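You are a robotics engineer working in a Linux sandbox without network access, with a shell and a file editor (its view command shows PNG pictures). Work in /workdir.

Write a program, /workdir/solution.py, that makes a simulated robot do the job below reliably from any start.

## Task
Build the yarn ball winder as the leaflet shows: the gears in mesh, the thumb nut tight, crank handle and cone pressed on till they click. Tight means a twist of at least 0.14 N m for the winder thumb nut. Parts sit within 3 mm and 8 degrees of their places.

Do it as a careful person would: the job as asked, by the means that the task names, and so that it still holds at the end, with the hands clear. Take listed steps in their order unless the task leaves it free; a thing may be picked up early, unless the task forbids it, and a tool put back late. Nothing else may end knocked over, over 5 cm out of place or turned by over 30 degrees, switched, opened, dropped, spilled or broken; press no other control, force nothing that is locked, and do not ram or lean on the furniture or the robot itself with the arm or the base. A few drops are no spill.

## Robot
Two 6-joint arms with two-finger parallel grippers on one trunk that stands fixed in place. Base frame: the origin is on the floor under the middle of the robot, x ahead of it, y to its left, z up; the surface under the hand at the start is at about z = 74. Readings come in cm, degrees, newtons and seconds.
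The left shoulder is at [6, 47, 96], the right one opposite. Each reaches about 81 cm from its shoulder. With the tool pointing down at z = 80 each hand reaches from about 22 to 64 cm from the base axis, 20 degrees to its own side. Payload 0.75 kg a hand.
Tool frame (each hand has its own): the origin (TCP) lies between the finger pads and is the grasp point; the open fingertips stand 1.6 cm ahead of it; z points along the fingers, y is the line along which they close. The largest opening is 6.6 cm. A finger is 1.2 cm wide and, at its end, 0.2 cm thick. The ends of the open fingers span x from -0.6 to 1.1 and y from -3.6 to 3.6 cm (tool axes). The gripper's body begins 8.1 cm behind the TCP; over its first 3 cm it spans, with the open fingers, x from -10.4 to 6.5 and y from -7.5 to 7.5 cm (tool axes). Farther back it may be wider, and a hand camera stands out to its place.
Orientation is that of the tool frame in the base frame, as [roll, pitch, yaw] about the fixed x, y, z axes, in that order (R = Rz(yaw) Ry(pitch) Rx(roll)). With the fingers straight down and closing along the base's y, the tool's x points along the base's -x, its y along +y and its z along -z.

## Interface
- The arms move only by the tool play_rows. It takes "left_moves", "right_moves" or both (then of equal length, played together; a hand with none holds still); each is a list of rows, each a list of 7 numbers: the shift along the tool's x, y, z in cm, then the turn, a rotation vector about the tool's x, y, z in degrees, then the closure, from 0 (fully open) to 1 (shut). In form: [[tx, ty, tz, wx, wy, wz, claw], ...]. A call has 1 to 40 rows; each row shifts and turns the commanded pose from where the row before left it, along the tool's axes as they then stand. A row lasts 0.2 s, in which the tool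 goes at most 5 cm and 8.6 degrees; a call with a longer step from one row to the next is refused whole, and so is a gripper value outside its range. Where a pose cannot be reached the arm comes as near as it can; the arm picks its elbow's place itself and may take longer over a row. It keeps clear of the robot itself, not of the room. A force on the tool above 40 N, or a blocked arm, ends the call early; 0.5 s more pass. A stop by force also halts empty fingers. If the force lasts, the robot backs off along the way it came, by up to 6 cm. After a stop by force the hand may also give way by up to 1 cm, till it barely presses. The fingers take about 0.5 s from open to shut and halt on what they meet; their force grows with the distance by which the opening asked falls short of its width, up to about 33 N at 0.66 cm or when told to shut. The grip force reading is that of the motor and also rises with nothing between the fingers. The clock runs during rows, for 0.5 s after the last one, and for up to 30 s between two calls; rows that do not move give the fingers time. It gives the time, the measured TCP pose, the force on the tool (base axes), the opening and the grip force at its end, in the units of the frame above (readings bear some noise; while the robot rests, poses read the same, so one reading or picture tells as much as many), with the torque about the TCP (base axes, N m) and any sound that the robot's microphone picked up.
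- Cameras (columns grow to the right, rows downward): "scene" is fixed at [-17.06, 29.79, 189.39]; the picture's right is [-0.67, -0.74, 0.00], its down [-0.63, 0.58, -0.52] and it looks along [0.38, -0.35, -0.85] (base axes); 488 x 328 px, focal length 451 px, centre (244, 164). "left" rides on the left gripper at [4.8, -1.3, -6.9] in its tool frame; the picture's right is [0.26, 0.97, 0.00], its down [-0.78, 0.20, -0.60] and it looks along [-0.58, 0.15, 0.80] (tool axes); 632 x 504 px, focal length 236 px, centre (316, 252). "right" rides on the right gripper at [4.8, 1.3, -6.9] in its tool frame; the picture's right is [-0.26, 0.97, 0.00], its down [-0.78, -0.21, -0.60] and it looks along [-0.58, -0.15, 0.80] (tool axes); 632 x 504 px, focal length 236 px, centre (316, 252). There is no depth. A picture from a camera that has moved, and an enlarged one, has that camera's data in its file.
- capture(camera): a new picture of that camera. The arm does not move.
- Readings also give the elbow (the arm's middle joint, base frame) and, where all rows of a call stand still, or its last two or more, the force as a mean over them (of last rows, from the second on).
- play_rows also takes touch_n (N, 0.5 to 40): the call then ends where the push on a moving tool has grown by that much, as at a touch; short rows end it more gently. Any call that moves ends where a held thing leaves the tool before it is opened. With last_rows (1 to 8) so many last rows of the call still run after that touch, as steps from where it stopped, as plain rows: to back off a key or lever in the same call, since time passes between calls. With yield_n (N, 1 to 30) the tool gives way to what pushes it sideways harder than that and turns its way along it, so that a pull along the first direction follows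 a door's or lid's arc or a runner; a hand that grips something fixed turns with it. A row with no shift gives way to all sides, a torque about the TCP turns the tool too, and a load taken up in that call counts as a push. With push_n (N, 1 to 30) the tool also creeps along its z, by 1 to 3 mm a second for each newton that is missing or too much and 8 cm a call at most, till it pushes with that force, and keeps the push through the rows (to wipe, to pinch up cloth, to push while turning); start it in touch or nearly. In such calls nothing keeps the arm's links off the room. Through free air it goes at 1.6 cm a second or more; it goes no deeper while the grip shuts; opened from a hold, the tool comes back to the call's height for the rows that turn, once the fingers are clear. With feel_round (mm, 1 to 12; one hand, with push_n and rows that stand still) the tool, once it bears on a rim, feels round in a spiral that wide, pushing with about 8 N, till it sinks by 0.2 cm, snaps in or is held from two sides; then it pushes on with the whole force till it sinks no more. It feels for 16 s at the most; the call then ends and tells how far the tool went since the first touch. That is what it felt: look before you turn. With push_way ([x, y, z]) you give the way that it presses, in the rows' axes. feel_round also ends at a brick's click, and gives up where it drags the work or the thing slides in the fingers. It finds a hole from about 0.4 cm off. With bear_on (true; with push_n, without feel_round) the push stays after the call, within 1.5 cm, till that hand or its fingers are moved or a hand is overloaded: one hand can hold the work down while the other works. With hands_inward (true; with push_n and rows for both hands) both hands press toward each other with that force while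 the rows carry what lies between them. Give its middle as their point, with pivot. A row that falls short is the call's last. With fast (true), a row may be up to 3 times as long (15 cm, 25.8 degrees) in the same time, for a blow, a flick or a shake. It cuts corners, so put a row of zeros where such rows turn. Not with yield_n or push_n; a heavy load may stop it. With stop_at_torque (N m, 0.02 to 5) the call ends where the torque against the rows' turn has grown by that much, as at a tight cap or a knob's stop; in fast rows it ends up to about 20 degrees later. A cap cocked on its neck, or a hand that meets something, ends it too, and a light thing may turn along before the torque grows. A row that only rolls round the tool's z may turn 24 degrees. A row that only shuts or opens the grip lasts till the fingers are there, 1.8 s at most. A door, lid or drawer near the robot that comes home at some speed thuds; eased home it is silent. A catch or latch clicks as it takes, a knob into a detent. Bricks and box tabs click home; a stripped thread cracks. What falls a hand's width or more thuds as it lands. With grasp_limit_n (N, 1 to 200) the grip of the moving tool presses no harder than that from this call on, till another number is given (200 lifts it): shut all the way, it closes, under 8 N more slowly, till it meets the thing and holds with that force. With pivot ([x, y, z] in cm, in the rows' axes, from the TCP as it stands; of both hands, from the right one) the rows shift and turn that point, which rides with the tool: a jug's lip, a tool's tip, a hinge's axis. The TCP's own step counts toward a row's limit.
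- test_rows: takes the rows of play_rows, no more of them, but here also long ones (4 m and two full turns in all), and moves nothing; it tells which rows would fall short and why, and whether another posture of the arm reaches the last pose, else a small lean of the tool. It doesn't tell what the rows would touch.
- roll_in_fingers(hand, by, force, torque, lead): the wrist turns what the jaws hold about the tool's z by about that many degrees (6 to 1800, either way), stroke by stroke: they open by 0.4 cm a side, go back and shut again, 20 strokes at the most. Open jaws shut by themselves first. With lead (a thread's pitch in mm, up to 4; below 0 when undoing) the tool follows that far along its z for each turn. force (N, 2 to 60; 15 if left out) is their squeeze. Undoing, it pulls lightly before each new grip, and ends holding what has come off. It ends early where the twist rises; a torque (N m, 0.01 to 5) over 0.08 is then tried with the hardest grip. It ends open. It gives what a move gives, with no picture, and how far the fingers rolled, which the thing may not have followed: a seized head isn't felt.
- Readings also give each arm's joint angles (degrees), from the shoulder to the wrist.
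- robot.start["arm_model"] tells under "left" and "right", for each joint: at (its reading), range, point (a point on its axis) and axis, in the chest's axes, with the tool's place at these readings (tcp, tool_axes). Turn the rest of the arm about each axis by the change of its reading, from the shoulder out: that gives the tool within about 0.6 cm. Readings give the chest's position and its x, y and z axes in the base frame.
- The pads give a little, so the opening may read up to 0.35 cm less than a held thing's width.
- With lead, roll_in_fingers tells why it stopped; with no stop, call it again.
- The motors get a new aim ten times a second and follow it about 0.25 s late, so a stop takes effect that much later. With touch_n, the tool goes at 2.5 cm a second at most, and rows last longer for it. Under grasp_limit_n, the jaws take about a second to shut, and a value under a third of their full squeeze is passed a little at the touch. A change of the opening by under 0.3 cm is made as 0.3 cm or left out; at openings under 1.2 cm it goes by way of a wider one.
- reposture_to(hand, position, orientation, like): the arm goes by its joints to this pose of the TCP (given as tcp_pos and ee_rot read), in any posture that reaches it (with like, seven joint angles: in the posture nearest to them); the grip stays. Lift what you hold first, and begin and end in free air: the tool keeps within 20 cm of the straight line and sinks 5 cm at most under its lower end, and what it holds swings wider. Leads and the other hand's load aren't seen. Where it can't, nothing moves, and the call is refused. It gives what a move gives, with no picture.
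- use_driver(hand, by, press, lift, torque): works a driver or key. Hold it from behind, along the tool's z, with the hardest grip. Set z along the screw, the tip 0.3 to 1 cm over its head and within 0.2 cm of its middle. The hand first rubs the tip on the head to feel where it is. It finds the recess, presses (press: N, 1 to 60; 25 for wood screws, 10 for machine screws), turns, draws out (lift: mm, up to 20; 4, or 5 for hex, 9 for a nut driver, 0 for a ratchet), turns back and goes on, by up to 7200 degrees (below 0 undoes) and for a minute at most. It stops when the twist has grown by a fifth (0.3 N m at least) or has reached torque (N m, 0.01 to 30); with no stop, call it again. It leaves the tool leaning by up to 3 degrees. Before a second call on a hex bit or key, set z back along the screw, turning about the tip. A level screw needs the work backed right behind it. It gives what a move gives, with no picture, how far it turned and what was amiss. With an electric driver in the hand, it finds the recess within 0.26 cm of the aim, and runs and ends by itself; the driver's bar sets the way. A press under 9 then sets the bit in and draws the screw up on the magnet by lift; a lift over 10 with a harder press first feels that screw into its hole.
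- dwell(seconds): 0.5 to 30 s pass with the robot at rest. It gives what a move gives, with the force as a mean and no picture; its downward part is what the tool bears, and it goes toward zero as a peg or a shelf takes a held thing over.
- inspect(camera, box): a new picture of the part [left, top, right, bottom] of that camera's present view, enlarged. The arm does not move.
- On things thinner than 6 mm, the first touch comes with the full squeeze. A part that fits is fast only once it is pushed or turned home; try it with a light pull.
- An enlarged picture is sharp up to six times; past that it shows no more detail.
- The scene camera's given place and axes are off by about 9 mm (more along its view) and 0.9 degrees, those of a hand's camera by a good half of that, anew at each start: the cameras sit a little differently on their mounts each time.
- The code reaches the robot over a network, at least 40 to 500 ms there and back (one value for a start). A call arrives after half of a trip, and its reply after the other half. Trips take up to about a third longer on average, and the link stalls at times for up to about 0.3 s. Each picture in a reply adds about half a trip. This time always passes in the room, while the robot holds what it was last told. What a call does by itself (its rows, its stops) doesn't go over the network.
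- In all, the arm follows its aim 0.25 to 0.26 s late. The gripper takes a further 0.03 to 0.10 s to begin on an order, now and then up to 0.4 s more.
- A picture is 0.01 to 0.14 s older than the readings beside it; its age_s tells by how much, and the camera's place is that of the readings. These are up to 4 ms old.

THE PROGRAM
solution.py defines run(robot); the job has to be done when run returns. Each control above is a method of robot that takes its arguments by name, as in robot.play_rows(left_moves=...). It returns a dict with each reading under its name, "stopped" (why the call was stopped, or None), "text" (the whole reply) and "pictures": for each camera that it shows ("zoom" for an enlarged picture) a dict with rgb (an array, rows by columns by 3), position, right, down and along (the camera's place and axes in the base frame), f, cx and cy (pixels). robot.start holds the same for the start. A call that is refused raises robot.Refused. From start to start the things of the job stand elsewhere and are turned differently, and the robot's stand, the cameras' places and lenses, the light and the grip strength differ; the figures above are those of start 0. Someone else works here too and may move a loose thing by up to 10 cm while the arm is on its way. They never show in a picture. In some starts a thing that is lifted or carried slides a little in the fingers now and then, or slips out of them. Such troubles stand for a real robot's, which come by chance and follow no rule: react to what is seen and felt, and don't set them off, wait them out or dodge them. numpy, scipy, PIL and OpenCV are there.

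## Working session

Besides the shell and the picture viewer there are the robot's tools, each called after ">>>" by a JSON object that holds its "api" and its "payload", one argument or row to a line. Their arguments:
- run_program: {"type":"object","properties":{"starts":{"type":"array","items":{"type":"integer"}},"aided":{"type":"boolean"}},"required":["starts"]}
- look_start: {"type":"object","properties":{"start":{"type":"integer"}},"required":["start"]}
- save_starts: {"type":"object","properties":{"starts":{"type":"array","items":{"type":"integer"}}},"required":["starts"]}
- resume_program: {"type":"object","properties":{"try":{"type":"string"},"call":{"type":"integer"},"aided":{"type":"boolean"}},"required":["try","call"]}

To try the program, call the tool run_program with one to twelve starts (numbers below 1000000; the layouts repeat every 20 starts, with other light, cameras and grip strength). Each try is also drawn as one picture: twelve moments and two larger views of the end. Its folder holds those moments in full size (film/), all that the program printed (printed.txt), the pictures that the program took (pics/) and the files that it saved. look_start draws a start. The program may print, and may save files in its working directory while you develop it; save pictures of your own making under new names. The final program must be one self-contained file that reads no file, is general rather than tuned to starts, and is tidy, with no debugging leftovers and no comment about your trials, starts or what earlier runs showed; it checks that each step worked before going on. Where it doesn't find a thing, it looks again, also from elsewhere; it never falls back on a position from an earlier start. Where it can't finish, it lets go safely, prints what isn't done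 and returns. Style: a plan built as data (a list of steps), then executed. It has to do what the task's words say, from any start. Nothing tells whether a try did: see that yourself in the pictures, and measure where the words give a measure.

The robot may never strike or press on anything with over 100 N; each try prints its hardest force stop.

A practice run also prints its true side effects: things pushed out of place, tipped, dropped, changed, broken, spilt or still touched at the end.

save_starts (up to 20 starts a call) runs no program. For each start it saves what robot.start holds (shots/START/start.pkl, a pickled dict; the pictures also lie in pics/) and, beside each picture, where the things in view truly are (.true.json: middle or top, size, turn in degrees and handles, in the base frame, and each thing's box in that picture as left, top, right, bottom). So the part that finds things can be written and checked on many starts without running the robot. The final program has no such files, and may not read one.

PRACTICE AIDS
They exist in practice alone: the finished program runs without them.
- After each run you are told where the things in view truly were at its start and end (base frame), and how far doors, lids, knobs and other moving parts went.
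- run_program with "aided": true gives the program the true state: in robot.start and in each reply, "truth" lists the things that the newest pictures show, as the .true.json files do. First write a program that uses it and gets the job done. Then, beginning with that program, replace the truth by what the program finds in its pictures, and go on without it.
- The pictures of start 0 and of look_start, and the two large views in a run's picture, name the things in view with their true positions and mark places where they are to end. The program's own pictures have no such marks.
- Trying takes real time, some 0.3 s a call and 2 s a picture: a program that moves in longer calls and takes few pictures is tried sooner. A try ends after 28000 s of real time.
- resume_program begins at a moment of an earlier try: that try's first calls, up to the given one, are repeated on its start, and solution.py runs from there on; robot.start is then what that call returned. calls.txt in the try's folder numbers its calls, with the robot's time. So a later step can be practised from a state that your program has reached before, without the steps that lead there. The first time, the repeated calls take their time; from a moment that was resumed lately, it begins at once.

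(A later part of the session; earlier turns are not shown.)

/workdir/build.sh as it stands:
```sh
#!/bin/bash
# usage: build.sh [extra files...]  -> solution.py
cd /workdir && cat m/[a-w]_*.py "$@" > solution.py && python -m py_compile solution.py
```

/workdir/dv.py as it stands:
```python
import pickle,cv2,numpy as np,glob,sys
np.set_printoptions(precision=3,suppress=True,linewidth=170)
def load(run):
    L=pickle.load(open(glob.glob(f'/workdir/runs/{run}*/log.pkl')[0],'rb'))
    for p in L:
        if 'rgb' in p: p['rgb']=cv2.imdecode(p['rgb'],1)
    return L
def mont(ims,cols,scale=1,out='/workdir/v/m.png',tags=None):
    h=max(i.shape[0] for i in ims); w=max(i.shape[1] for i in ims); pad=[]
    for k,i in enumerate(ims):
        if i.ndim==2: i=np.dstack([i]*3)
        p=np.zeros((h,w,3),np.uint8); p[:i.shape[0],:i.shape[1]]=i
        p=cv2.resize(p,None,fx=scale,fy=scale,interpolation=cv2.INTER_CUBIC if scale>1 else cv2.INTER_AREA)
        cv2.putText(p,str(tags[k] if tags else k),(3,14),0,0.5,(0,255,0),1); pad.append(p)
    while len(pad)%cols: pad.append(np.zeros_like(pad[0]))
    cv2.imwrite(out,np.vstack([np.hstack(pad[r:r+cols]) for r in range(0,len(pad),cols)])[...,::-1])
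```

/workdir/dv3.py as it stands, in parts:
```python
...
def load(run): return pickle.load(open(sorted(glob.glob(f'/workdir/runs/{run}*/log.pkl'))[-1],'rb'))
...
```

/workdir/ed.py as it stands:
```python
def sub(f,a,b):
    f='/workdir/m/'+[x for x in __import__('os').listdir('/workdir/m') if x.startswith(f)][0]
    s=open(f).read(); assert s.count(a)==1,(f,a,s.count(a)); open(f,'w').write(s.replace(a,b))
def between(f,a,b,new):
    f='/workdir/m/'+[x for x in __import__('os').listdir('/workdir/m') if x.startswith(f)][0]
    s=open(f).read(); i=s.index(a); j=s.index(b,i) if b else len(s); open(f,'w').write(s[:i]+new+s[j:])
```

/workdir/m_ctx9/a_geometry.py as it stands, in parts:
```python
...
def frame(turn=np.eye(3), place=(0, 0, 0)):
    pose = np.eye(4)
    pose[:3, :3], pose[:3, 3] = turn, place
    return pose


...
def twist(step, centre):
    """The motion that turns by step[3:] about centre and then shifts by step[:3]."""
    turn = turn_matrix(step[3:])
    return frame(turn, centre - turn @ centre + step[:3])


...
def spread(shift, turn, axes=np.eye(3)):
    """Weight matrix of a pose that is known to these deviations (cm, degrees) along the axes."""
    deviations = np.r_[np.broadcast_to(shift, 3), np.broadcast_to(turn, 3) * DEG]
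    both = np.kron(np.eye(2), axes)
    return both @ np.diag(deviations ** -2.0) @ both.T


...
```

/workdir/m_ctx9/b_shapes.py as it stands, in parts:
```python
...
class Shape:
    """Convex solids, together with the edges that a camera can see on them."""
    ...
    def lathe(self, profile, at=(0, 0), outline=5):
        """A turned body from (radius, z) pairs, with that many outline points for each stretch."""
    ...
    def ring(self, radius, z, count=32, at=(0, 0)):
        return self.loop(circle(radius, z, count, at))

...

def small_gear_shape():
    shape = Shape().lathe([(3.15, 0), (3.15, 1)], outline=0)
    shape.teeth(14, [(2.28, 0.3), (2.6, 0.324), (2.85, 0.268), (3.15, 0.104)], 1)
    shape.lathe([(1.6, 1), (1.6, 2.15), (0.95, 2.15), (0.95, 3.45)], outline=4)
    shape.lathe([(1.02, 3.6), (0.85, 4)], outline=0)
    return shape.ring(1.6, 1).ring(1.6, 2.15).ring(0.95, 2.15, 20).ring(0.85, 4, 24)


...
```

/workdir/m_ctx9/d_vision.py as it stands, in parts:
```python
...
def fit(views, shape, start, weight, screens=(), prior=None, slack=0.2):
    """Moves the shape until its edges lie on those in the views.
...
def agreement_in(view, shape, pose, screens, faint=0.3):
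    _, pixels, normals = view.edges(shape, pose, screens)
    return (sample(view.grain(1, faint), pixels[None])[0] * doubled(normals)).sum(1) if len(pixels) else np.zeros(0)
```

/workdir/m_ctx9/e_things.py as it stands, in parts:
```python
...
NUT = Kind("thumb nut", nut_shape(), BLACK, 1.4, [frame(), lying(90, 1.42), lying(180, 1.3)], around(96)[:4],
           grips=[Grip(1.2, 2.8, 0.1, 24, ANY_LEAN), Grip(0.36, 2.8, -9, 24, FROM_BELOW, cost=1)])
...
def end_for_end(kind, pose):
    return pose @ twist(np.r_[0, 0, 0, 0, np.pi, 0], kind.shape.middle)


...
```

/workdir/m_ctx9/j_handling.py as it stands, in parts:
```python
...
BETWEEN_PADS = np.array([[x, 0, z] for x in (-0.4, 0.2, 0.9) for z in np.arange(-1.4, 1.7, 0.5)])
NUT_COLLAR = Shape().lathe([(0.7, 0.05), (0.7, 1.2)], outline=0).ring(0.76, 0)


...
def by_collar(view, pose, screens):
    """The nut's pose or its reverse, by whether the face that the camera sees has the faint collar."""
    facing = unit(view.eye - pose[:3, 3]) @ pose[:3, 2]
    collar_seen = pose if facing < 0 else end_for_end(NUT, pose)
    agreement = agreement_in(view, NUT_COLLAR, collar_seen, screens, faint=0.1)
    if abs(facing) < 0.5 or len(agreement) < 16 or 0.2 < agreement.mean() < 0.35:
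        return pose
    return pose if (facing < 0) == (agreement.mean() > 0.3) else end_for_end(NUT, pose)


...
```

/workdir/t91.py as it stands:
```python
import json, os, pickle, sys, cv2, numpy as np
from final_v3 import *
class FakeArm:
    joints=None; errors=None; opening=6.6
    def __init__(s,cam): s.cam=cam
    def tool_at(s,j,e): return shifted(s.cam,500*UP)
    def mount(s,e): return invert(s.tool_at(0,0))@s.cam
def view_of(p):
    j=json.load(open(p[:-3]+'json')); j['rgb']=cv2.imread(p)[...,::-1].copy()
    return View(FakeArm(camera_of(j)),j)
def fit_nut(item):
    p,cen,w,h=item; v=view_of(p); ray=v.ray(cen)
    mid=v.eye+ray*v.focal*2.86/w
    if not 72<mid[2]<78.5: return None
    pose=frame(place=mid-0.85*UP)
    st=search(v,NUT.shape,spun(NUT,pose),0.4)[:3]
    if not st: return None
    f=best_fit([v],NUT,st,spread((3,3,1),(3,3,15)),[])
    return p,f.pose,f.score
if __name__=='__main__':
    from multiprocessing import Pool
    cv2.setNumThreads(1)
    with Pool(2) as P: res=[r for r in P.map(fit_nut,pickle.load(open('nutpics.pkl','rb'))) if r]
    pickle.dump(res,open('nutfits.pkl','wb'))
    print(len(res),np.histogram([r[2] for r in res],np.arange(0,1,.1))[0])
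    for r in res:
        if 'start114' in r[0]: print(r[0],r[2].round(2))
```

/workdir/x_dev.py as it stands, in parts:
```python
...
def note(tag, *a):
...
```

```bash
cd /workdir; ls x_*; cat x_dev.py x_main.py; cat t33.py | head -40
```

```text
x_dev.py
x_drop.py
x_drop2.py
x_main.py
x_run1.py
x_run10.py
x_run11.py
x_run2.py
x_run3.py
x_run4.py
x_run5.py
x_run6.py
x_run7.py
x_run8.py
x_run9.py
x_state.py
x_survey.py


# ================= development only
import pickle, time, traceback, base64, zlib
LOG = []
SEATS = [step.arguments for step in PLAN if step.arguments]
np.set_printoptions(precision=2, suppress=True, linewidth=200)
_View_init = View.__init__
TRUTH = {}
def _view_init(self, arm, picture):
    _View_init(self, arm, picture)
    if not getattr(arm.robot, 'is_dev', False): return
    self.number = len(LOG)
    rgb = np.asarray(picture['rgb']).clip(0, 255).astype(np.uint8)
    LOG.append(dict(side=arm.side, joints=arm.joints, opening=arm.opening, errors=arm.errors, f=picture['f'], cx=picture['cx'], cy=picture['cy'], call=arm.robot.calls,
                    rgb=cv2.imencode('.jpg', rgb, [1, 95, cv2.IMWRITE_JPEG_SAMPLING_FACTOR, cv2.IMWRITE_JPEG_SAMPLING_FACTOR_444])[1],
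                    state=state_of(BENCH[0]) if BENCH else None, truth=arm.robot.truth))
View.__init__ = _view_init
BENCH = []
KINDS = {k: v for k, v in globals().items() if isinstance(v, Kind)}
def state_of(bench):
    ids = {id(t): i for i, t in enumerate(bench.things)}; ids.update({id(a): a.side for a in bench.arms}); ids[id(None)] = None
    return dict(things=[dict(kind=[k for k, v in KINDS.items() if v is t.kind][0], local=t.local, pose=t.pose, fitted=t.fitted, seat=[i for i, (k, s) in enumerate(SEATS) if s is t.seat], carrier=ids.get(id(t.carrier))) for t in bench.things], home=bench.home, edge=bench.edge, floor=bench.floor, arm=bench.arms.index(bench.arm),
                arms=[dict({k: getattr(a, k) for k in ('errors', 'falling', 'claw', 'order', 'given_mount', 'shoulder', 'joints', 'opening')}, lag=a.lag.copy(), held=ids.get(id(a.held))) for a in bench.arms])
def restore(bench, st, offline=False):
    bench.things = [Thing(KINDS[t['kind']], t['local']) for t in st['things']]
    arms = {a.side: a for a in bench.arms}
    for th, t in zip(bench.things, st['things']):
        th.fitted = t['fitted']; th.seat = SEATS[t['seat'][0]][1] if t.get('seat') else None; c = t['carrier']
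        th.carrier = None if c is None else arms[c] if isinstance(c, str) else bench.things[c]
    bench.arm = bench.arms[st.get('arm', 0)]; bench.home = st['home']; bench.floor = st['floor']; bench.edge = st.get('edge') or (st['home'][0, 3] - 22.5 if st['home'] is not None else None); bench.base = (bench.named('base') or [None])[0]
    for a, d in zip(bench.arms, st['arms']):
        for k, v in d.items():
            if offline or k not in ('joints', 'opening'): setattr(a, k, v)
        a.held = None if d['held'] is None else bench.things[d['held']]
class DevRobot:
    is_dev = True
    def __init__(self, robot, calls=0):
        self.r = robot; self.start = robot.start; self.Refused = robot.Refused; self.calls = calls; self.truth = robot.start.get('truth'); self.trace = []
    def __getattr__(self, name):
        f = getattr(self.r, name)
        def call(**kw):
            self.calls += 1
            r = f(**kw)
            if r.get('truth'): self.truth = [t for t in r['truth'] if 'size' in t]
            if name not in ('inspect', 'capture'): self.trace.append((self.calls, name, kw, {k: v for k, v in r.items() if k not in ('pictures', 'truth')}))
            return r
        return call
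STATES = {}
def mark(bench, name):
    STATES[name] = (bench.robot.calls, state_of(bench))
def dump(bench):
    pickle.dump(dict(views=LOG, states=STATES, trace=bench.robot.trace, lens={s: {k: (v if k != 'rgb' else np.shape(v)) for k, v in bench.robot.start['pictures'][s].items()} for s in ('left', 'right')}), open('log.pkl', 'wb')); open('notes.txt', 'w').write('\n'.join(NOTES))
def note(tag, *a):
    out = []
    for x in a:
        if isinstance(x, Thing): th = x; out.append(x.name)
        elif isinstance(x, Fit):
            d = difference(x.pose, th.pose, th.middle); out.append(f"s{x.score:.2f} n{x.count} d{d[:3]} {np.round(d[3:]/DEG,1)}")
        elif isinstance(x, float): out.append(f"{x:.2f}")
        else: out.append(str(np.round(x, 2)) if isinstance(x, (np.ndarray, list)) else str(x))
    b = BENCH[0] if BENCH else None
    if VERBOSE[0]: print(f"c{b.robot.calls if b else 0} v{len(LOG)-1} {tag}", *out)
    NOTES.append(f"c{b.robot.calls if b else 0} v{len(LOG)-1} {tag} " + ' '.join(out))
VERBOSE = [True]; NOTES = []
def begin(robot):
    """A bench, restored from the embedded state if there is one."""
    st = globals().get('RESUME')
    if st is None:
        bench = Bench(DevRobot(robot)); BENCH.append(bench); return bench
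    st = pickle.loads(zlib.decompress(base64.b64decode(st)))
    dev = DevRobot(robot, st['calls']); dev.start = dict(robot.start, pictures={s: dict(p, rgb=np.zeros(p['rgb'], np.uint8)) for s, p in st['lens'].items()})
    if 'left_tcp_pos' not in dev.start: dev.start = dict(robot.dwell(seconds=0.5), pictures=dev.start['pictures']); dev.calls += 1
    bench = Bench(dev); BENCH.append(bench); restore(bench, st['state']); return bench

def run(robot):
    bench = begin(robot); VERBOSE[0] = False
    first = globals().get('FIRST', 0); t0 = time.time(); left = list(PLAN[first:globals().get('UNTIL', 99)])
    import io, contextlib
    out = io.StringIO()
    try:
        with contextlib.redirect_stdout(out):
            while left:
                mark(bench, f"s{PLAN.index(left[0])}"); note("STEP", left[0].title)
                if not carry_out(bench, left[0], after_setback=bool(globals().get('SETBACK')) and left[0] is PLAN[first]): break
                left.pop(0)
            mark(bench, 'end')
            carry_out(bench, LAST_STEP, after_setback=bool(left))
    except Exception:
        traceback.print_exc(file=__import__('sys').stdout, limit=-3)
    print([l.split(": ")[-1][:40] for l in out.getvalue().split("\n")][:14], 'LEFT', len(left), 'calls', bench.robot.calls, 'views', len(LOG), 'cpu', round(time.process_time()), 'MB', __import__('resource').getrusage(0).ru_maxrss // 1024)
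    dump(bench)
from dv3 import *
import dv3,re
VERBOSE[0]=False
def lost_state(run,i):
    L=load(run); b=bench_at(L['views'][i]['state']); BENCH[:]=[b]; b.robot.calls=0; return L,b
if __name__=='__main__':
  for f in sorted(glob.glob('runs/02[46]*/notes.txt')):
    run=f.split('/')[1]; L=None
    for line in open(f):
        m=re.match(r'c\d+ v(\d+) loose thumb nut s([\d.]+)',line)
        if not m: continue
        L=L or load(run); i=int(m[1]); b,v=view_at(L,i); BENCH[:]=[b]; b.robot.calls=0
        part=b.named('thumb nut')[0]; sc=[]
        for flip in (0,1):
            poses=[p@twist(np.r_[0,0,0,np.pi*flip,0,0],part.shape.middle) for p in spun(NUT,part.pose)]
            st=search(v,part.shape,poses,1.0,b.others(part))[:3]
            sc.append(best_fit([v],NUT,st,rest_weight(NUT,part.pose,.4),b.others(part)).score if st else 0)
        print(run,i,m[2],np.round(sc,2),end=' | ')
    print()
```

```bash
cd /workdir && cat > t93.py <<'EOF'
from t91 import *
res=pickle.load(open('nutfits.pkl','rb'))
def face(radii,z):
    s=Shape().lathe([(.5,.4),(.5,1.2)],outline=0)
    for r in radii: s.ring(r,z)
    return s
FACES={'a':face(np.arange(.7,.95,.04),0),'b':face(np.arange(.7,.95,.04),.36),'c':face(np.arange(.72,1.05,.04),.36),'d':face(np.arange(.75,1.0,.05),.36),'e':face(np.arange(.7,1.15,.05),.36)}
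flip=twist(np.r_[0,0,0,0,np.pi,0],np.array([0,0,.79]))
rows=[]
for p,pose,score in res:
    if score<.25: continue
    v=view_of(p)
    rev=end_for_end(NUT,pose)
    fr=fit([v],NUT.shape,rev,spread((3,3,1),(3,3,15)),slack=.3)
    o=[]
    for q in (pose@flip, fr.pose):
        o.append([agreement_in(v,s,rev if k=='a' and q is not fr.pose else q,[],faint=f).mean() for f in (.1,.05) for k,s in FACES.items()])
    rows.append((p,score,fr.score,np.array(o)))
np.set_printoptions(precision=2,suppress=True,linewidth=220)
for w in (0,1):
  print('believed',['upright','reversed'][w])
  for r in sorted(rows,key=lambda r:-r[3][w,2])[:14]: print(r[0][5:-9].ljust(24),*np.round(r[1:3],2),r[3][w])
  print(np.percentile([r[3][w] for r in rows if r[1+w]>.36],[5,50,95,98],axis=0))
EOF
OMP_NUM_THREADS=1 python t93.py
```

```text
believed upright
026_start12/pics/210     0.55 0.57 [0.38 0.38 0.33 0.43 0.28 0.44 0.44 0.39 0.49 0.33]
043_start114/pics/338    0.61 0.64 [0.31 0.31 0.28 0.32 0.26 0.37 0.37 0.35 0.39 0.33]
026_start12/pics/213     0.53 0.54 [0.25 0.25 0.24 0.26 0.21 0.31 0.31 0.29 0.33 0.26]
043_start114/pics/340    0.26 0.29 [0.22 0.22 0.19 0.22 0.18 0.26 0.26 0.24 0.27 0.21]
032_start66/pics/318     0.35 0.29 [0.03 0.03 0.04 0.04 0.05 0.04 0.04 0.05 0.06 0.06]
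026_start7/pics/597      0.52 0.42 [0.05 0.05 0.04 0.04 0.04 0.07 0.07 0.05 0.05 0.05]
027_start38/pics/259     0.61 0.52 [0.04 0.04 0.04 0.05 0.04 0.05 0.05 0.05 0.06 0.05]
035_start88/pics/198     0.59 0.51 [0.02 0.02 0.04 0.03 0.02 0.03 0.03 0.05 0.04 0.03]
026_start7/pics/521      0.59 0.53 [0.04 0.04 0.03 0.01 0.03 0.06 0.06 0.04 0.03 0.04]
026_start7/pics/395      0.44 0.3 [0.02 0.02 0.03 0.02 0.02 0.02 0.02 0.03 0.02 0.03]
039_start104/pics/266    0.43 0.23 [0.02 0.02 0.03 0.02 0.02 0.03 0.03 0.04 0.03 0.04]
043_start115/pics/257    0.46 0.38 [0.05 0.05 0.03 0.05 0.02 0.07 0.07 0.04 0.08 0.04]
026_start7/pics/699      0.6 0.46 [0.01 0.01 0.02 0.03 0.01 0.02 0.02 0.03 0.03 0.01]
031_start57/pics/325     0.58 0.4 [0.03 0.03 0.02 0.05 0.03 0.06 0.06 0.04 0.08 0.05]
[[-0.03 -0.03 -0.02 -0.03 -0.02 -0.04 -0.04 -0.03 -0.04 -0.03]
 [-0.   -0.   -0.   -0.   -0.   -0.   -0.   -0.   -0.   -0.  ]
 [ 0.02  0.02  0.02  0.03  0.02  0.04  0.04  0.03  0.04  0.03]
 [ 0.04  0.04  0.03  0.05  0.03  0.06  0.06  0.04  0.06  0.04]]
believed reversed
026_start12/pics/210     0.55 0.57 [0.4  0.38 0.33 0.43 0.28 0.47 0.44 0.39 0.5  0.33]
043_start114/pics/338    0.61 0.64 [0.33 0.31 0.27 0.31 0.26 0.41 0.37 0.35 0.39 0.33]
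026_start12/pics/213     0.53 0.54 [0.29 0.26 0.24 0.26 0.21 0.33 0.31 0.29 0.32 0.26]
043_start114/pics/340    0.26 0.29 [0.24 0.23 0.22 0.23 0.18 0.28 0.28 0.27 0.28 0.22]
026_start7/pics/597      0.52 0.42 [ 0.    0.05  0.04  0.04  0.04 -0.    0.07  0.05  0.05  0.06]
027_start38/pics/259     0.61 0.52 [0.03 0.04 0.04 0.05 0.04 0.04 0.04 0.05 0.06 0.05]
035_start88/pics/198     0.59 0.51 [0.   0.02 0.03 0.03 0.02 0.   0.03 0.05 0.04 0.02]
026_start7/pics/395      0.44 0.3 [0.01 0.02 0.03 0.02 0.03 0.01 0.03 0.04 0.03 0.03]
026_start7/pics/521      0.59 0.53 [-0.02  0.04  0.03  0.01  0.03 -0.03  0.06  0.05  0.03  0.04]
026_start7/pics/699      0.6 0.46 [0.01 0.01 0.03 0.03 0.02 0.01 0.02 0.04 0.03 0.02]
040_start84/pics/280     0.47 0.12 [0.02 0.01 0.03 0.03 0.02 0.03 0.02 0.05 0.05 0.04]
026_start7/pics/471      0.57 0.48 [0.03 0.05 0.03 0.05 0.02 0.04 0.06 0.03 0.06 0.03]
031_start57/pics/325     0.58 0.4 [0.   0.03 0.02 0.05 0.03 0.01 0.05 0.04 0.07 0.05]
026_start7/pics/437      0.56 0.45 [0.01 0.03 0.02 0.02 0.01 0.01 0.04 0.03 0.03 0.01]
[[-0.02 -0.03 -0.02 -0.03 -0.02 -0.03 -0.03 -0.03 -0.04 -0.03]
 [ 0.   -0.   -0.   -0.   -0.    0.   -0.   -0.   -0.   -0.  ]
 [ 0.06  0.03  0.02  0.03  0.02  0.06  0.04  0.03  0.04  0.03]
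 [ 0.08  0.04  0.03  0.05  0.03  0.09  0.06  0.05  0.06  0.04]]
```

```bash
cd /workdir && cp -r m m_ctx10 && python - <<'EOF'
from ed import *
sub('j_', '''NUT_COLLAR = Shape().lathe([(0.7, 0.05), (0.7, 1.2)], outline=0).ring(0.76, 0)
''', '''COLLAR_BAND = collar_band()
''')
sub('j_', '''    collar_seen = pose if facing < 0 else end_for_end(NUT, pose)
    agreement = agreement_in(view, NUT_COLLAR, collar_seen, screens, faint=0.1)
    if abs(facing) < 0.5 or len(agreement) < 16 or 0.2 < agreement.mean() < 0.35:
        return pose
    return pose if (facing < 0) == (agreement.mean() > 0.3) else end_for_end(NUT, pose)
''', '''    near_face = pose @ frame(place=(0, 0, 0.36 if facing < 0 else 1.22))
    agreement = agreement_in(view, COLLAR_BAND, near_face, screens, faint=0.05)
    note("collar", float(facing), len(agreement), float(agreement.sum() / max(len(agreement), 1)))
    if abs(facing) < 0.5 or len(agreement) < 80 or (facing < 0) == (agreement.mean() > 0.13):
        return pose
    return end_for_end(NUT, pose)
''')
sub('b_', '''def small_gear_shape():
''', '''def collar_band():
    """Rings around the nut's bore, where one face shows the edges of a collar and the other is blank."""
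    shape = Shape().lathe([(0.5, -0.01), (0.5, 0.01)], outline=0)
    for radius in np.linspace(0.75, 0.95, 5):
        shape.ring(radius, 0)
    return shape


def small_gear_shape():
''')
EOF
cat x_state.py; ls runs/026_start12; grep -n "thumb nut\|STEP\|SETBACK" runs/026_start12/notes.txt | cut -c1-170 | head -70; cat dv3.py | head -30
```

```text
RESUME = 'eJytmAlUU0cXx1kSNlGoYpEq4EIVtaKiCGjIvLAImLCD4MoSAi8SCE0CAlJFqAj14fpEZZF+AopWReuuwESkLiAaKZVNJUZAkE0oLtQC3yMJPfZIMT2nwzl5eTd33vvPb+69M0MC6eD+yUrS9h1uipGZgRwOH6dfx8h8QaCAhQ8b1QQoOyKUj2/ATYdvSWHsiGAc0/J0s3Xz9rd3sKPjGJnDJXri2JcRUeGRsWb+TC6PZRYexRGwA3m8wFgc0/bnsZjcCL6AF8UU4AeIHlJPHFOPCJa5HMDpSjtwO+UgfCfuiZvSlekkOikZR8dj5GBBbCRruJNKiBWemiL7XRVTpuCurq6rhogm/aArCfCgVLsE2XBeAyWF2n/vhxMyMFIkl8/C0UmYWghbIGAF46kYic8KFBAUMXUmMWQ2i4e7RhFAUXWMZEvzcsBRTVQb1RmmgH7xdwYGxKhqqchA1G4WWLPnl5x3Q91g6GAlOaXZHV5pbNvUutAJuftnwFHCDoMYbVOsMBZYkXVJe/MHd1h7eSGryXOucHHhue4vXrvD84yt1n2v3QFYPrV0gHjOE4/goaNbPRFFRoUaoXNQ41R0+gYcnTkiXp3hQFvJcPD+jH5OVUlxWcJlWNqpecdG3A2UrKzOD07ggGxrx/YJHV6I5HHHbXNxN3y3sLY8Y9tleIBTv+RIhgCuYJuvSj45Q/jiJ31K0io+nBlU9gjdz4UF9t/OqyP0p25MiJuVqLD+RZ/o12LQPB0d/B0daJ6fGUJDHLPCeb4YuJ/IPuSW3Q7MX/kaFk44TXmcG2mjVTMFQWR2WC33G9AZLBE+PUyRSdAtvmmgH2mevoXygC4x0I09S+kcjlpiCGLpVV3RIYyh8IXltH7m/nZ4UlO3qNFGDFi4LEjy3OgJGYudkA/vDe8/tRHDGeQXBizC7+ccWZBgc2a3DzaaCzf+YaScusAXpq/ddeCqtRX8Rh4kp5b1llpQvRRTaJwyDJiuEojOpCvLIas5uTHsHT4H+HWtK8fWQwR7m3YU2Pd0gZZQysMge17Jl+GVkmJjOvJBZoez6mR+2bFNjQsamCXZ1yf+2lhrilDiD18vS+KUlE0zpp62i6C2yAFL1SUoHCNOn8QI2dHH2f5zGaorV0Vqlqlflqthl1jkesO8tCc8fzsdkdvhiN/8Xcf1fVLsb0iSnX+adtwMyUtYWiTO3l5kcQqzb1jEK1KWqwoZbi0Kq/f4NMK9XGgMhiIRnvbtvvhLMZ3AXdOy+pvuWmhSEfb1nz2aJfesvgpaVOWCeMrsYJfczxaPrRBkqFB/6Mzzc9msIqzZW5hzLV+JWmfBeVlvM65kQD4B0ss2hYew9pMhkOzcXD/HfyjrzPSlHRdBuOn6JcmcThhPq6AUZ9bCJ9nUhAPr3JCOpWupITF3oe6PzgVxpnWwsO77/PY7HeC2XrJwg5K18FRnjPmfjG6o17ehJC5RQBFjq0/XZZVDLu2s4/O1Cga/Ecr8RLyalzvN7rPB33x3b+ilLSLYHtttntfeBZe19PS9aMim1MurS7XMDurlfumN8fzJNnspIwIa0z0abkQmUH797ZHh7yk/Fr3/OPiVlBSVP4ZCLbMTVRNausCDp6/OrMkXwbfy6mK7bh29iKgu91Vn+fnkiwBVzZClQ/jpHZVVlyt9zgPXiepy4476ytAb3uBkqvO8bGUnYCmvLpZKEXcsBhWMDnl1Uf6ouqDsscmK9TIkqt81Au2Y3jlNDe2QfOUH7XEBiUVWS4abhrB/s9QOKuV+XecmnPVFsb/qtvglY+2OtG0UlurRzNk9aZQP/znZmUMt/Ztb2sGQ9/I/eb6NwEC+uJu6s4dyzJyQouapkmjfRsjs9X4WTfjlZ8rIHvllS7Op4yzhd3RtI9ZJa/BSWCoS6vmC5XKyGqGaS6r+JVmlj+u2qqvP5xb2SQveZyR2dYPABWWV866eg3WJB9kDp92p9aEzVES5tsh6mR2M+L30ieu+0mlGzeo1Wn9TYwJytYWUmdTkXvK24o+bfrNnlwzK6UrLn+JF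O/XTom3nSXOlf0a9X9mlvql4JkRzLhvr0F4BPlJTzV4pgWo54y6a5yKIS1STQ+G9XOhyZI84iy6BiULG+CPWr+CCiOMSpYWmSNjqN80v33ZD+5jTzPmIWZHxOu/o1UYFYN83euv3/Kyw+v0fqWdhJJQbTmwex5DtftU2bruhN1jpZxo2SMBSTdq/s65zgHrrR5qzzyIn5DdrxrAd6tLslRIJvymdrikvmntK+o691612niukGnNur+ruKYHL8DeWrQMluwcvSKHvCtCY/JWCu0GMxAoOJWRqYWp8YvcfyCO26OiXf9+ko199ukW305A+RGiN4MmEF0YO4XC5PNwR8eTcJ1olphrICyfiECMR17+OHWosHo/L449CZeIOKZO9y7fMXWmatR/MxDlW8eTV4HiP0rdPXDbCpCmpGUldpyDj6ZnSgpQoeHzuhqZbOw/DkdH4Fxw7Pc1vJvDQuP91gd9ceLeSC2ebx4G0xQ0ntumwwJPd54wv9H9JfWgUfUgiSoRLsw4F1yxNgE2mySE3B9jg6tC8+4wiFuhFxbkGXUw4MXzi/FcSVMZIPYQ4URHHp1F0q+2Q4gpa/PGZJn7UM42akrIykQ8y6kxO4GbcEdQ4PBJs0LfHyFxeMHGWGP35BJdFNtUXI01sJODnqOUfjpRLwPSkG9Tk3t+BVxqJ5xpwFnTkaR1wMOkDV9I6At5qfoDSt4wLZUezIvzDuVERgjEjMfnb+YbLN4jgtqbyitZ7rbDnQwikJEqg+86KbQ/OTUJmrb4y9Vx3F1gz8UlrEqUc6jyOP1O49xaM1G8LdWzpA4vtfP3vhs2CtdGm21tMXsDq9OYnjLw2sPfhhdatoqlChSJRg49yozijY1CVYZjS4XHVaEe7viy0ExyFe0rfmK4f8kWkD1DbxGVHCEaLrhGKFwY5BXMJis0G9vWiaU3g97K058XPfwc2z/oHH08/AyoOX8ta5dsHLk2PazLRkVNU50ayIoZn3xHR3bPe9E3pHkyVEzhaMKjQ1WRAA94p+yZUFCyHfZkdTJpnEsi++lonwzoc0qa9LM5P3w7tkhOaTtBSgJabqmZfvTNgN2tkMZ9GAcucBtqt3lwwaPy1eqp6PHinf/hMpVcITOS9I12u3gXe6jcX5upslacuyuIEy8+fZ/45pZ71qKVXLvYG+0St0zLnB8AMg5rWunhLwCjV/9rJPAYyNr6s2s6MhuSs4ENlv+z7K6Vsdy110p6qCwpzao6qOk2GVn6nH4Sph0HDedToJyVxUN3qcc4ZFQvq/wJ/8PnjeRMo3/FwOo0tgl1HQ9RPptfB+GdhetjEcNh9XuMkXuYO0gz1ggwMA2XV8uLok3RDmibDf1IvoSMQy8SgN/95VjfGmoRlXpRAA2+LVc7Pa2DuUVLAy9ZBUL8lffHFO3HgVuGkKnRqP1hz8PK48fW/SmcVvTtWPqi1Gr0+vEoEDBkeMyYQ+fBLW3Fe/E4iH6Y/JQvbJiKtCzF1k94usPItXRualYOQdh1bcfAt4ITmOZ0NewP74u7Nn1XlAU5MaZ6ycM4LyFnPvZ5+rA28fr9mtspbxfIBfahwGiAfpwH6+J9J9R8jLzKqlsBlkvopqYY18FyjLT+kZxBY7Dvya+ISAUi94G3wWrMfSHa968tWqZaReuqIaA1H/fq56LOxYt7Cl7Hm0eRIuGD87KoVZwVgUd0p7TdCb7DpcmyM0ngeDL8hKvcYz4HeQ8YcrZRAKNYUr/Ezs4PXpuoWb/4qDUzS2LzCR/UgWL0tLb/F3xeWGnC+7+rmgvu8mZ57nlnLxDQTS2sURuKwIvjS/2sR30IE0m8akVw+W8DmRoxRPrboEaeAOBvEcxifhyFSM7wtt1wrKx9kHjsUHa1OjvQ+1VPlEqQrgluxa2Ga/V0A+K47Dzt2y5MxmLt5rFdbbLzurK3SBt57vcjPLLsLTA4N7d36QSLrTA7kcEddXkZ61yzttnJwlIBllStcH+0rA+KsL/KLb7bJCpRyCFGawqOlR0xMhRlD3PFlIUbcxRJ33ATZHTkwlOXPJ5adYxGH0twaV2CqvNAg3OW9skuMCl11Jx41wkBRnsM09SJsES0pyGWyl+quU5Dnk5WqMeNMRKB2O38l/rYLCIhPNf8UqBDPmwV5rsikNnC0+8RtuuU9KLqw5s21ekV5do4vWXRkngSUJp/wLTcvg7YBzaKZDTKemxYTq/S/BPpjcwAt1ZKxyYLo+hHPqCiz/wOR8Fhx'
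calls.txt
film
film.png
log.pkl
notes.txt
pics
printed.txt
solution.py
1:c0 v-1 STEP find the base and the parts
9:c44 v19 found thumb nut 0.95 [ 37.04 -29.64  74.61] 0.00
11:c44 v19 STEP make room around the base
12:c44 v19 STEP spacer on the plain axle
32:c71 v30 STEP spacer on the threaded axle
52:c98 v41 STEP large gear on the threaded axle
72:c124 v52 STEP small gear on the plain axle, in mesh
96:c151 v63 STEP thumb nut screwed on tight
97:c151 v63 move thumb nut right take seat 0 0 0.14 4.10 [ 37.04 -29.64  74.61] [ 48.45 -29.44  79.86] 0
98:c155 v64 loose thumb nut s0.55 n97 d[-0.07  0.02  0.05] [ 0.3 -0.2 -0.1]
99:c157 v65 loose thumb nut s0.54 n96 d[-0.01  0.03  0.04] [-0.1 -0.1  3.4]
102:c163 v66 held thumb nut s0.56 n74 d[-0.   -0.07  0.03] [-0.1  0.3  0. ]
103:c163 v66 move thumb nut right held seat 1 1 0.09 3.90 [ 36.99 -29.69  76.44] [ 48.45 -29.44  79.86] 0
104:c165 v66 SETBACK the right arm stopped in row 8 (right hand): the held thing left the tool; the commanded pose is now the measured one
105:c176 v68 found thumb nut 0.75 [ 39.23 -33.33  74.61] 0.00
106:c176 v68 move thumb nut right take seat 0 0 0.14 4.10 [ 39.23 -33.33  74.61] [ 48.45 -29.44  79.86] 0
107:c180 v69 loose thumb nut s0.55 n97 d[ 0.    0.04 -0.24] [-0.1 -0.1  3.7]
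108:c182 v70 loose thumb nut s0.53 n96 d[ 0.02 -0.01  0.01] [ 0.4 -0.   0.3]
111:c188 v71 held thumb nut s0.43 n76 d[-0.01 -0.05  0.03] [-0.   0.1  0. ]
112:c188 v71 move thumb nut right held seat 0 0 0.07 4.00 [ 39.42 -33.66  75.81] [ 48.45 -29.44  79.86] 0
113:c190 v72 held thumb nut s0.50 n76 d[0. 0. 0.] [ 0.1 -0.   0. ]
119:c196 v74 held thumb nut s0.54 n76 d[-0.   -0.    0.01] [-0.1  0.  -0. ]
127:c202 v77 over thumb nut s0.58 n97 d[-0.01  0.04 -1.09] [-0.5 -0.1 -0. ] -0.26
146:c227 v79 over thumb nut s0.54 n91 d[ 0.05  0.03 -1.14] [-0.   0.1  0. ] -0.31
165:c249 v81 over thumb nut s0.49 n91 d[ 0.03 -0.03 -1.12] [-0.  -0.1 -4. ] -0.29
184:c271 v83 over thumb nut s0.53 n90 d[ 0.06  0.   -1.13] [-0.6  0.3  4. ] -0.30
203:c292 v85 over thumb nut s0.52 n91 d[ 0.04 -0.01 -1.12] [-0.2  0.  -0. ] -0.29
222:c313 v87 over thumb nut s0.50 n92 d[ 0.04 -0.03 -1.11] [ 0.3 -0.4 -4. ] -0.28
241:c336 v89 over thumb nut s0.56 n91 d[ 0.04  0.06 -1.13] [-0.1  0.1  0. ] -0.30
260:c357 v91 over thumb nut s0.57 n91 d[ 0.06  0.03 -1.12] [-0. -0. -0.] -0.29
279:c378 v93 over thumb nut s0.56 n90 d[ 0.05 -0.04 -1.15] [0.1 0.3 0. ] -0.32
298:c399 v95 over thumb nut s0.53 n91 d[ 0.03  0.03 -1.13] [-0.2  0.1  0. ] -0.30
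317:c420 v97 over thumb nut s0.56 n91 d[ 0.04 -0.06 -1.14] [-0.   0.1 -4. ] -0.31
336:c443 v99 over thumb nut s0.52 n92 d[-0.   -0.04 -1.13] [ 0. -0. -0.] -0.30
355:c465 v101 over thumb nut s0.56 n91 d[ 0.03 -0.02 -1.13] [ 0. -0. -0.] -0.30
374:c487 v103 over thumb nut s0.56 n91 d[ 0.03 -0.02 -1.13] [ 0.1 -0.1 -4. ] -0.30
375:c487 v103 SETBACK the thumb nut does not come tight
379:c491 v105 over thumb nut s0.61 n97 d[ 0.04 -0.02 -1.08] [ 0.3 -0.1 -0. ] -0.25
398:c514 v107 over thumb nut s0.52 n92 d[-0.04 -0.02 -1.14] [0. 0. 0.] -0.31
417:c536 v109 over thumb nut s0.58 n90 d[ 0.04 -0.01 -1.13] [-0.1 -0.   0. ] -0.30
436:c557 v111 over thumb nut s0.56 n90 d[ 0.03 -0.04 -1.14] [0.1 0.  0. ] -0.31
455:c578 v113 over thumb nut s0.56 n91 d[ 0.03  0.02 -1.14] [0.  0.1 4. ] -0.31
474:c599 v115 over thumb nut s0.53 n94 d[-0.01 -0.03 -1.12] [-0.1 -0.1 -0. ] -0.29
493:c621 v117 over thumb nut s0.52 n93 d[-0.03 -0.   -1.13] [0. 0. 0.] -0.30
512:c643 v119 over thumb nut s0.54 n94 d[-0.02 -0.01 -1.13] [-0.1  0.1  0. ] -0.30
531:c665 v121 over thumb nut s0.56 n90 d[ 0.05 -0.02 -1.15] [0.2 0.1 0. ] -0.32
550:c686 v123 over thumb nut s0.47 n91 d[ 0.04  0.02 -1.14] [-0.4  0.6 -4. ] -0.31
569:c708 v125 over thumb nut s0.54 n90 d[ 0.04 -0.   -1.15] [0.  0.1 0. ] -0.32
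588:c729 v127 over thumb nut s0.54 n91 d[ 0.01 -0.02 -1.14] [ 0.  -0.1 -0. ] -0.31
607:c752 v129 over thumb nut s0.56 n91 d[ 0.04 -0.01 -1.12] [-0.1 -0.1 -0. ] -0.29
626:c773 v131 over thumb nut s0.49 n91 d[ 0.05  0.   -1.14] [-0.5  0.5  0.1] -0.31
627:c773 v131 SETBACK the thumb nut does not come tight
631:c777 v133 over thumb nut s0.56 n95 d[ 0.06  0.01 -1.13] [-0.5  0.6  0. ] -0.30
650:c800 v135 over thumb nut s0.54 n90 d[ 0.05 -0.02 -1.14] [0.  0.2 0. ] -0.31
669:c822 v137 over thumb nut s0.55 n92 d[-0.02 -0.03 -1.13] [0.1 0.  4. ] -0.30
688:c844 v139 over thumb nut s0.42 n92 d[-0.04  0.   -1.15] [-0.1  0.4 -4. ] -0.32
707:c865 v141 over thumb nut s0.51 n92 d[-0.01 -0.02 -1.14] [-0.   0.2  0. ] -0.31
726:c888 v143 over thumb nut s0.58 n90 d[ 0.04 -0.01 -1.14] [0.1 0.1 0. ] -0.31
745:c909 v145 over thumb nut s0.48 n97 d[-0.01  0.01 -1.11] [ 0.2 -0.4 -0. ] -0.28
764:c930 v147 over thumb nut s0.49 n91 d[ 0.04  0.03 -1.13] [0.4 0.  0. ] -0.30
783:c951 v149 over thumb nut s0.50 n97 d[-0.    0.03 -1.11] [ 0.2 -0.3 -0. ] -0.28
802:c972 v151 over thumb nut s0.56 n90 d[ 0.04 -0.03 -1.16] [0.3 0.2 0. ] -0.33
821:c994 v153 over thumb nut s0.50 n94 d[-0.    0.03 -1.12] [-0.1 -0.2  4. ] -0.29
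840:c1015 v155 over thumb nut s0.55 n90 d[ 0.   -0.07 -1.14] [0. 0. 0.] -0.31
859:c1037 v157 over thumb nut s0.57 n91 d[ 0.03 -0.03 -1.13] [ 0.1 -0.2 -0. ] -0.30
878:c1058 v159 over thumb nut s0.52 n90 d[ 0.06 -0.01 -1.13] [ 0.2  0.  -4. ] -0.30
879:c1058 v159 SETBACK the thumb nut does not come tight
883:c1062 v161 over thumb nut s0.57 n96 d[ 0.04 -0.   -1.13] [-0.2  0.3  0. ] -0.30
902:c1085 v163 over thumb nut s0.51 n90 d[ 0.06 -0.03 -1.13] [0.  0.1 0. ] -0.30
921:c1108 v165 over thumb nut s0.56 n90 d[ 0.05  0.   -1.13] [0.  0.2 0. ] -0.30
import glob,pickle,sys,time,copy
exec(''.join(open(f).read() for f in sorted(glob.glob('/workdir/m/[a-w]_*.py')))+open('/workdir/x_dev.py').read())
from dv import mont
def load(run): return pickle.load(open(sorted(glob.glob(f'/workdir/runs/{run}*/log.pkl'))[-1],'rb'))
class Fake:
    class Refused(Exception): pass
    def __init__(s,lens=None):
        s.start=pickle.load(open('/workdir/shots/0/start.pkl','rb'))
def bench_at(st):
    b=Bench(Fake()); restore(b,st,True); return b
def view_at(L,i,bench=None):
    p=L['views'][i]; b=bench or bench_at(p['state']); a=[a for a in b.arms if a.side==p['side']][0]
    a.joints,a.opening=p['joints'],p['opening']
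    v=View(a,dict(rgb=cv2.imdecode(p['rgb'],1),f=p['f'],cx=p['cx'],cy=p['cy'])); v.number=i; return b,v
def overlay(v,things,k=1,screens=None):
    img=cv2.resize(v.rgb,None,fx=k,fy=k,interpolation=cv2.INTER_CUBIC)
    for t in things:
        if len(t.shape.points)+len(t.shape.flanks)==0: continue
        for u in v.edges(t.shape,t.pose,[o for o in (things if screens is None else screens) if o is not t])[1]: cv2.circle(img,tuple((((u*k)-.5)*16).astype(int)),14,(0,255,0),-1,cv2.LINE_AA,4)
    cv2.putText(img,str(getattr(v,'number','')),(4,22),0,.7,(255,255,0),2)
    return img
def show(run,idx,cols=3,scale=.66,later=0,plain=False):
    L=load(run); ims=[]
    for i in idx:
        i%=len(L['views']); st=L['views'][min(i+later,len(L['views'])-1)]['state'] if later<99 else list(L['states'].values())[-1][1]
        b,v=view_at(L,i,bench_at(st)); ims.append(overlay(v,[] if plain else b.things))
    mont(ims,cols,scale)
if __name__=='__main__':
    show(sys.argv[1],eval(sys.argv[2]),*map(eval,sys.argv[3:]))
```

```bash
cd /workdir && grep -l "x_state" *.py *.sh | head; for f in $(grep -l "x_state" *.py *.sh | head -3); do echo "== $f"; cat $f | cut -c1-260; done; grep -n "17[4-9] \|18[0-2] " runs/026_start12/calls.txt | head -12; ls -d runs/*start12*; tail -c 200 x_state.py
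```

```text
mkres.py
== mkres.py
# usage: mkres.py run mark -> x_state.py
import sys,pickle,glob,zlib,base64
d=sorted(glob.glob(f'/workdir/runs/{sys.argv[1]}*/log.pkl'))[-1]; L=pickle.load(open(d,'rb'))
if len(sys.argv)<3: print({k:v[0] for k,v in L['states'].items()}); sys.exit()
m=sys.argv[2]
calls,state=(L['views'][int(m[1:])]['call'],L['views'][int(m[1:])]['state']) if m[0]=='v' else L['states'][m]
open('x_state.py','w').write("\nRESUME = %r\n"%base64.b64encode(zlib.compress(pickle.dumps(dict(calls=calls,state=state,lens=L['lens'])))).decode())
print(d.split('/')[-2],'call',calls)
174:174 327.5 s play_rows
175:175 328.5 s play_rows
176:176 328.6 s inspect
177:177 333.7 s play_rows
178:178 334.9 s play_rows
179:179 336.1 s play_rows
180:180 336.3 s inspect
181:181 338.6 s play_rows
182:182 338.8 s inspect
1174:1174 2020.8 s play_rows
1175:1175 2022.1 s play_rows
1176:1176 2023.3 s play_rows
runs/013_start12
runs/026_start12
adYxGH0twaV2CqvNAg3OW9skuMCl11Jx41wkBRnsM09SJsES0pyGWyl+quU5Dnk5WqMeNMRKB2O38l/rYLCIhPNf8UqBDPmwV5rsikNnC0+8RtuuU9KLqw5s21ekV5do4vWXRkngSUJp/wLTcvg7YBzaKZDTKemxYTq/S/BPpjcwAt1ZKxyYLo+hHPqCiz/wOR8Fhx'
```

```bash
cd /workdir && python mkres.py 026_start12 v68 && printf '\nFIRST, UNTIL = 6, 7\n' > x_run12.py && ./build.sh x_dev.py x_state.py x_run12.py x_main.py
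```

```text
026_start12 call 176
```

>>> {"api": "resume_program", "payload": {
  "try": "026_start12",
  "call": 176
}}

```text
start 12: the program ran to its end; ended at 799 s after 223 calls; force stops 0; side effects: none; picture: runs/044_start12/film.png
truly, at the start (base frame, cm): brass spacer middle [38.3, -22.8, 74.5], turned 43.0 degrees; brass spacer middle [37.2, -1.3, 74.5], turned -31.0 degrees; large gear middle [59.8, -34.2, 75.7], turned 179.0 degrees; small gear middle [62.3, -10.7, 76.0], turned 61.0 degrees; yarn guide middle [52.5, 7.6, 80.0], turned -123.0 degrees; winder thumb nut middle [36.7, -29.1, 74.6], turned 38.0 degrees; crank handle middle [58.9, -22.2, 74.9], turned 27.0 degrees; winding cone middle [35.1, -42.3, 76.6], turned -106.0 degrees; parts holder middle [50.8, 5.1, 75.6], turned -123.0 degrees; safety pin box middle [52.5, 19.0, 74.8], turned -97.0 degrees; teal mailer right inner wall middle [42.8, 27.7, 74.1], turned to 0.0 degrees (shut 90.0, open 0.0)
truly, at the end (base frame, cm): brass spacer middle [48.2, -19.5, 76.5], turned 43.0 degrees; brass spacer middle [48.2, -28.7, 76.5], turned -61.0 degrees; large gear middle [48.2, -28.7, 78.7], turned -172.0 degrees; small gear middle [48.2, -19.5, 79.0], turned -19.0 degrees; yarn guide middle [52.5, 7.6, 80.0], turned -123.0 degrees; winder thumb nut middle [48.2, -28.7, 80.5], turned -138.0 degrees; crank handle middle [58.9, -22.2, 74.9], turned 27.0 degrees; winding cone middle [35.1, -42.3, 76.6], turned -106.0 degrees; teal mailer right front ear middle [33.1, 36.1, 74.1], turned to -0.0 degrees (shut 90.0, open 0.0); teal mailer right outer wall middle [42.8, 35.2, 74.1], turned to 0.0 degrees (shut 90.0, open 0.0); teal mailer front wall middle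 [33.0, 49.0, 74.1], turned to 0.0 degrees (shut 90.0, open 0.0); teal mailer right wall top middle [42.8, 31.4, 74.1], turned to 0.0 degrees (shut 90.0, open 0.0); teal mailer right inner wall middle [42.8, 27.7, 74.1], turned to 0.0 degrees (shut 90.0, open 0.0); teal mailer middle [42.8, 49.0, 74.1], turned -90.0 degrees; teal mailer right back ear middle [52.5, 36.1, 74.1], turned to 0.0 degrees (shut 90.0, open 0.0); teal mailer left front ear middle [33.1, 61.9, 74.1], turned to -0.0 degrees (shut 90.0, open 0.0)
truly, parts that move: teal mailer right inner wall turns from 90 (shut) to 0 (open) degrees: 0 at the start, 0 to 0 on the way, 0 at the end; teal mailer right front ear turns from 90 (shut) to 0 (open) degrees: -0 at the start, -0 to -0 on the way, -0 at the end; teal mailer right wall top turns from 90 (shut) to 0 (open) degrees: 0 at the start, 0 to 0 on the way, 0 at the end; teal mailer right outer wall turns from 90 (shut) to 0 (open) degrees: 0 at the start, 0 to 0 on the way, 0 at the end; teal mailer front wall turns from 90 (shut) to 0 (open) degrees: 0 at the start, 0 to 0 on the way, 0 at the end; teal mailer right back ear turns from 90 (shut) to 0 (open) degrees: 0 at the start, 0 to 0 on the way, 0 at the end; teal mailer right lid wing turns from 90 (shut) to 0 (open) degrees: 0 at the start, 0 to 0 on the way, 0 at the end; teal mailer left front ear turns from 90 (shut) to 0 (open) degrees: -0 at the start, -0 to -0 on the way, -0 at the end
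['the thumb nut lies otherwise than it did', ''] LEFT 0 calls 399 views 57 cpu 55 MB 299
```

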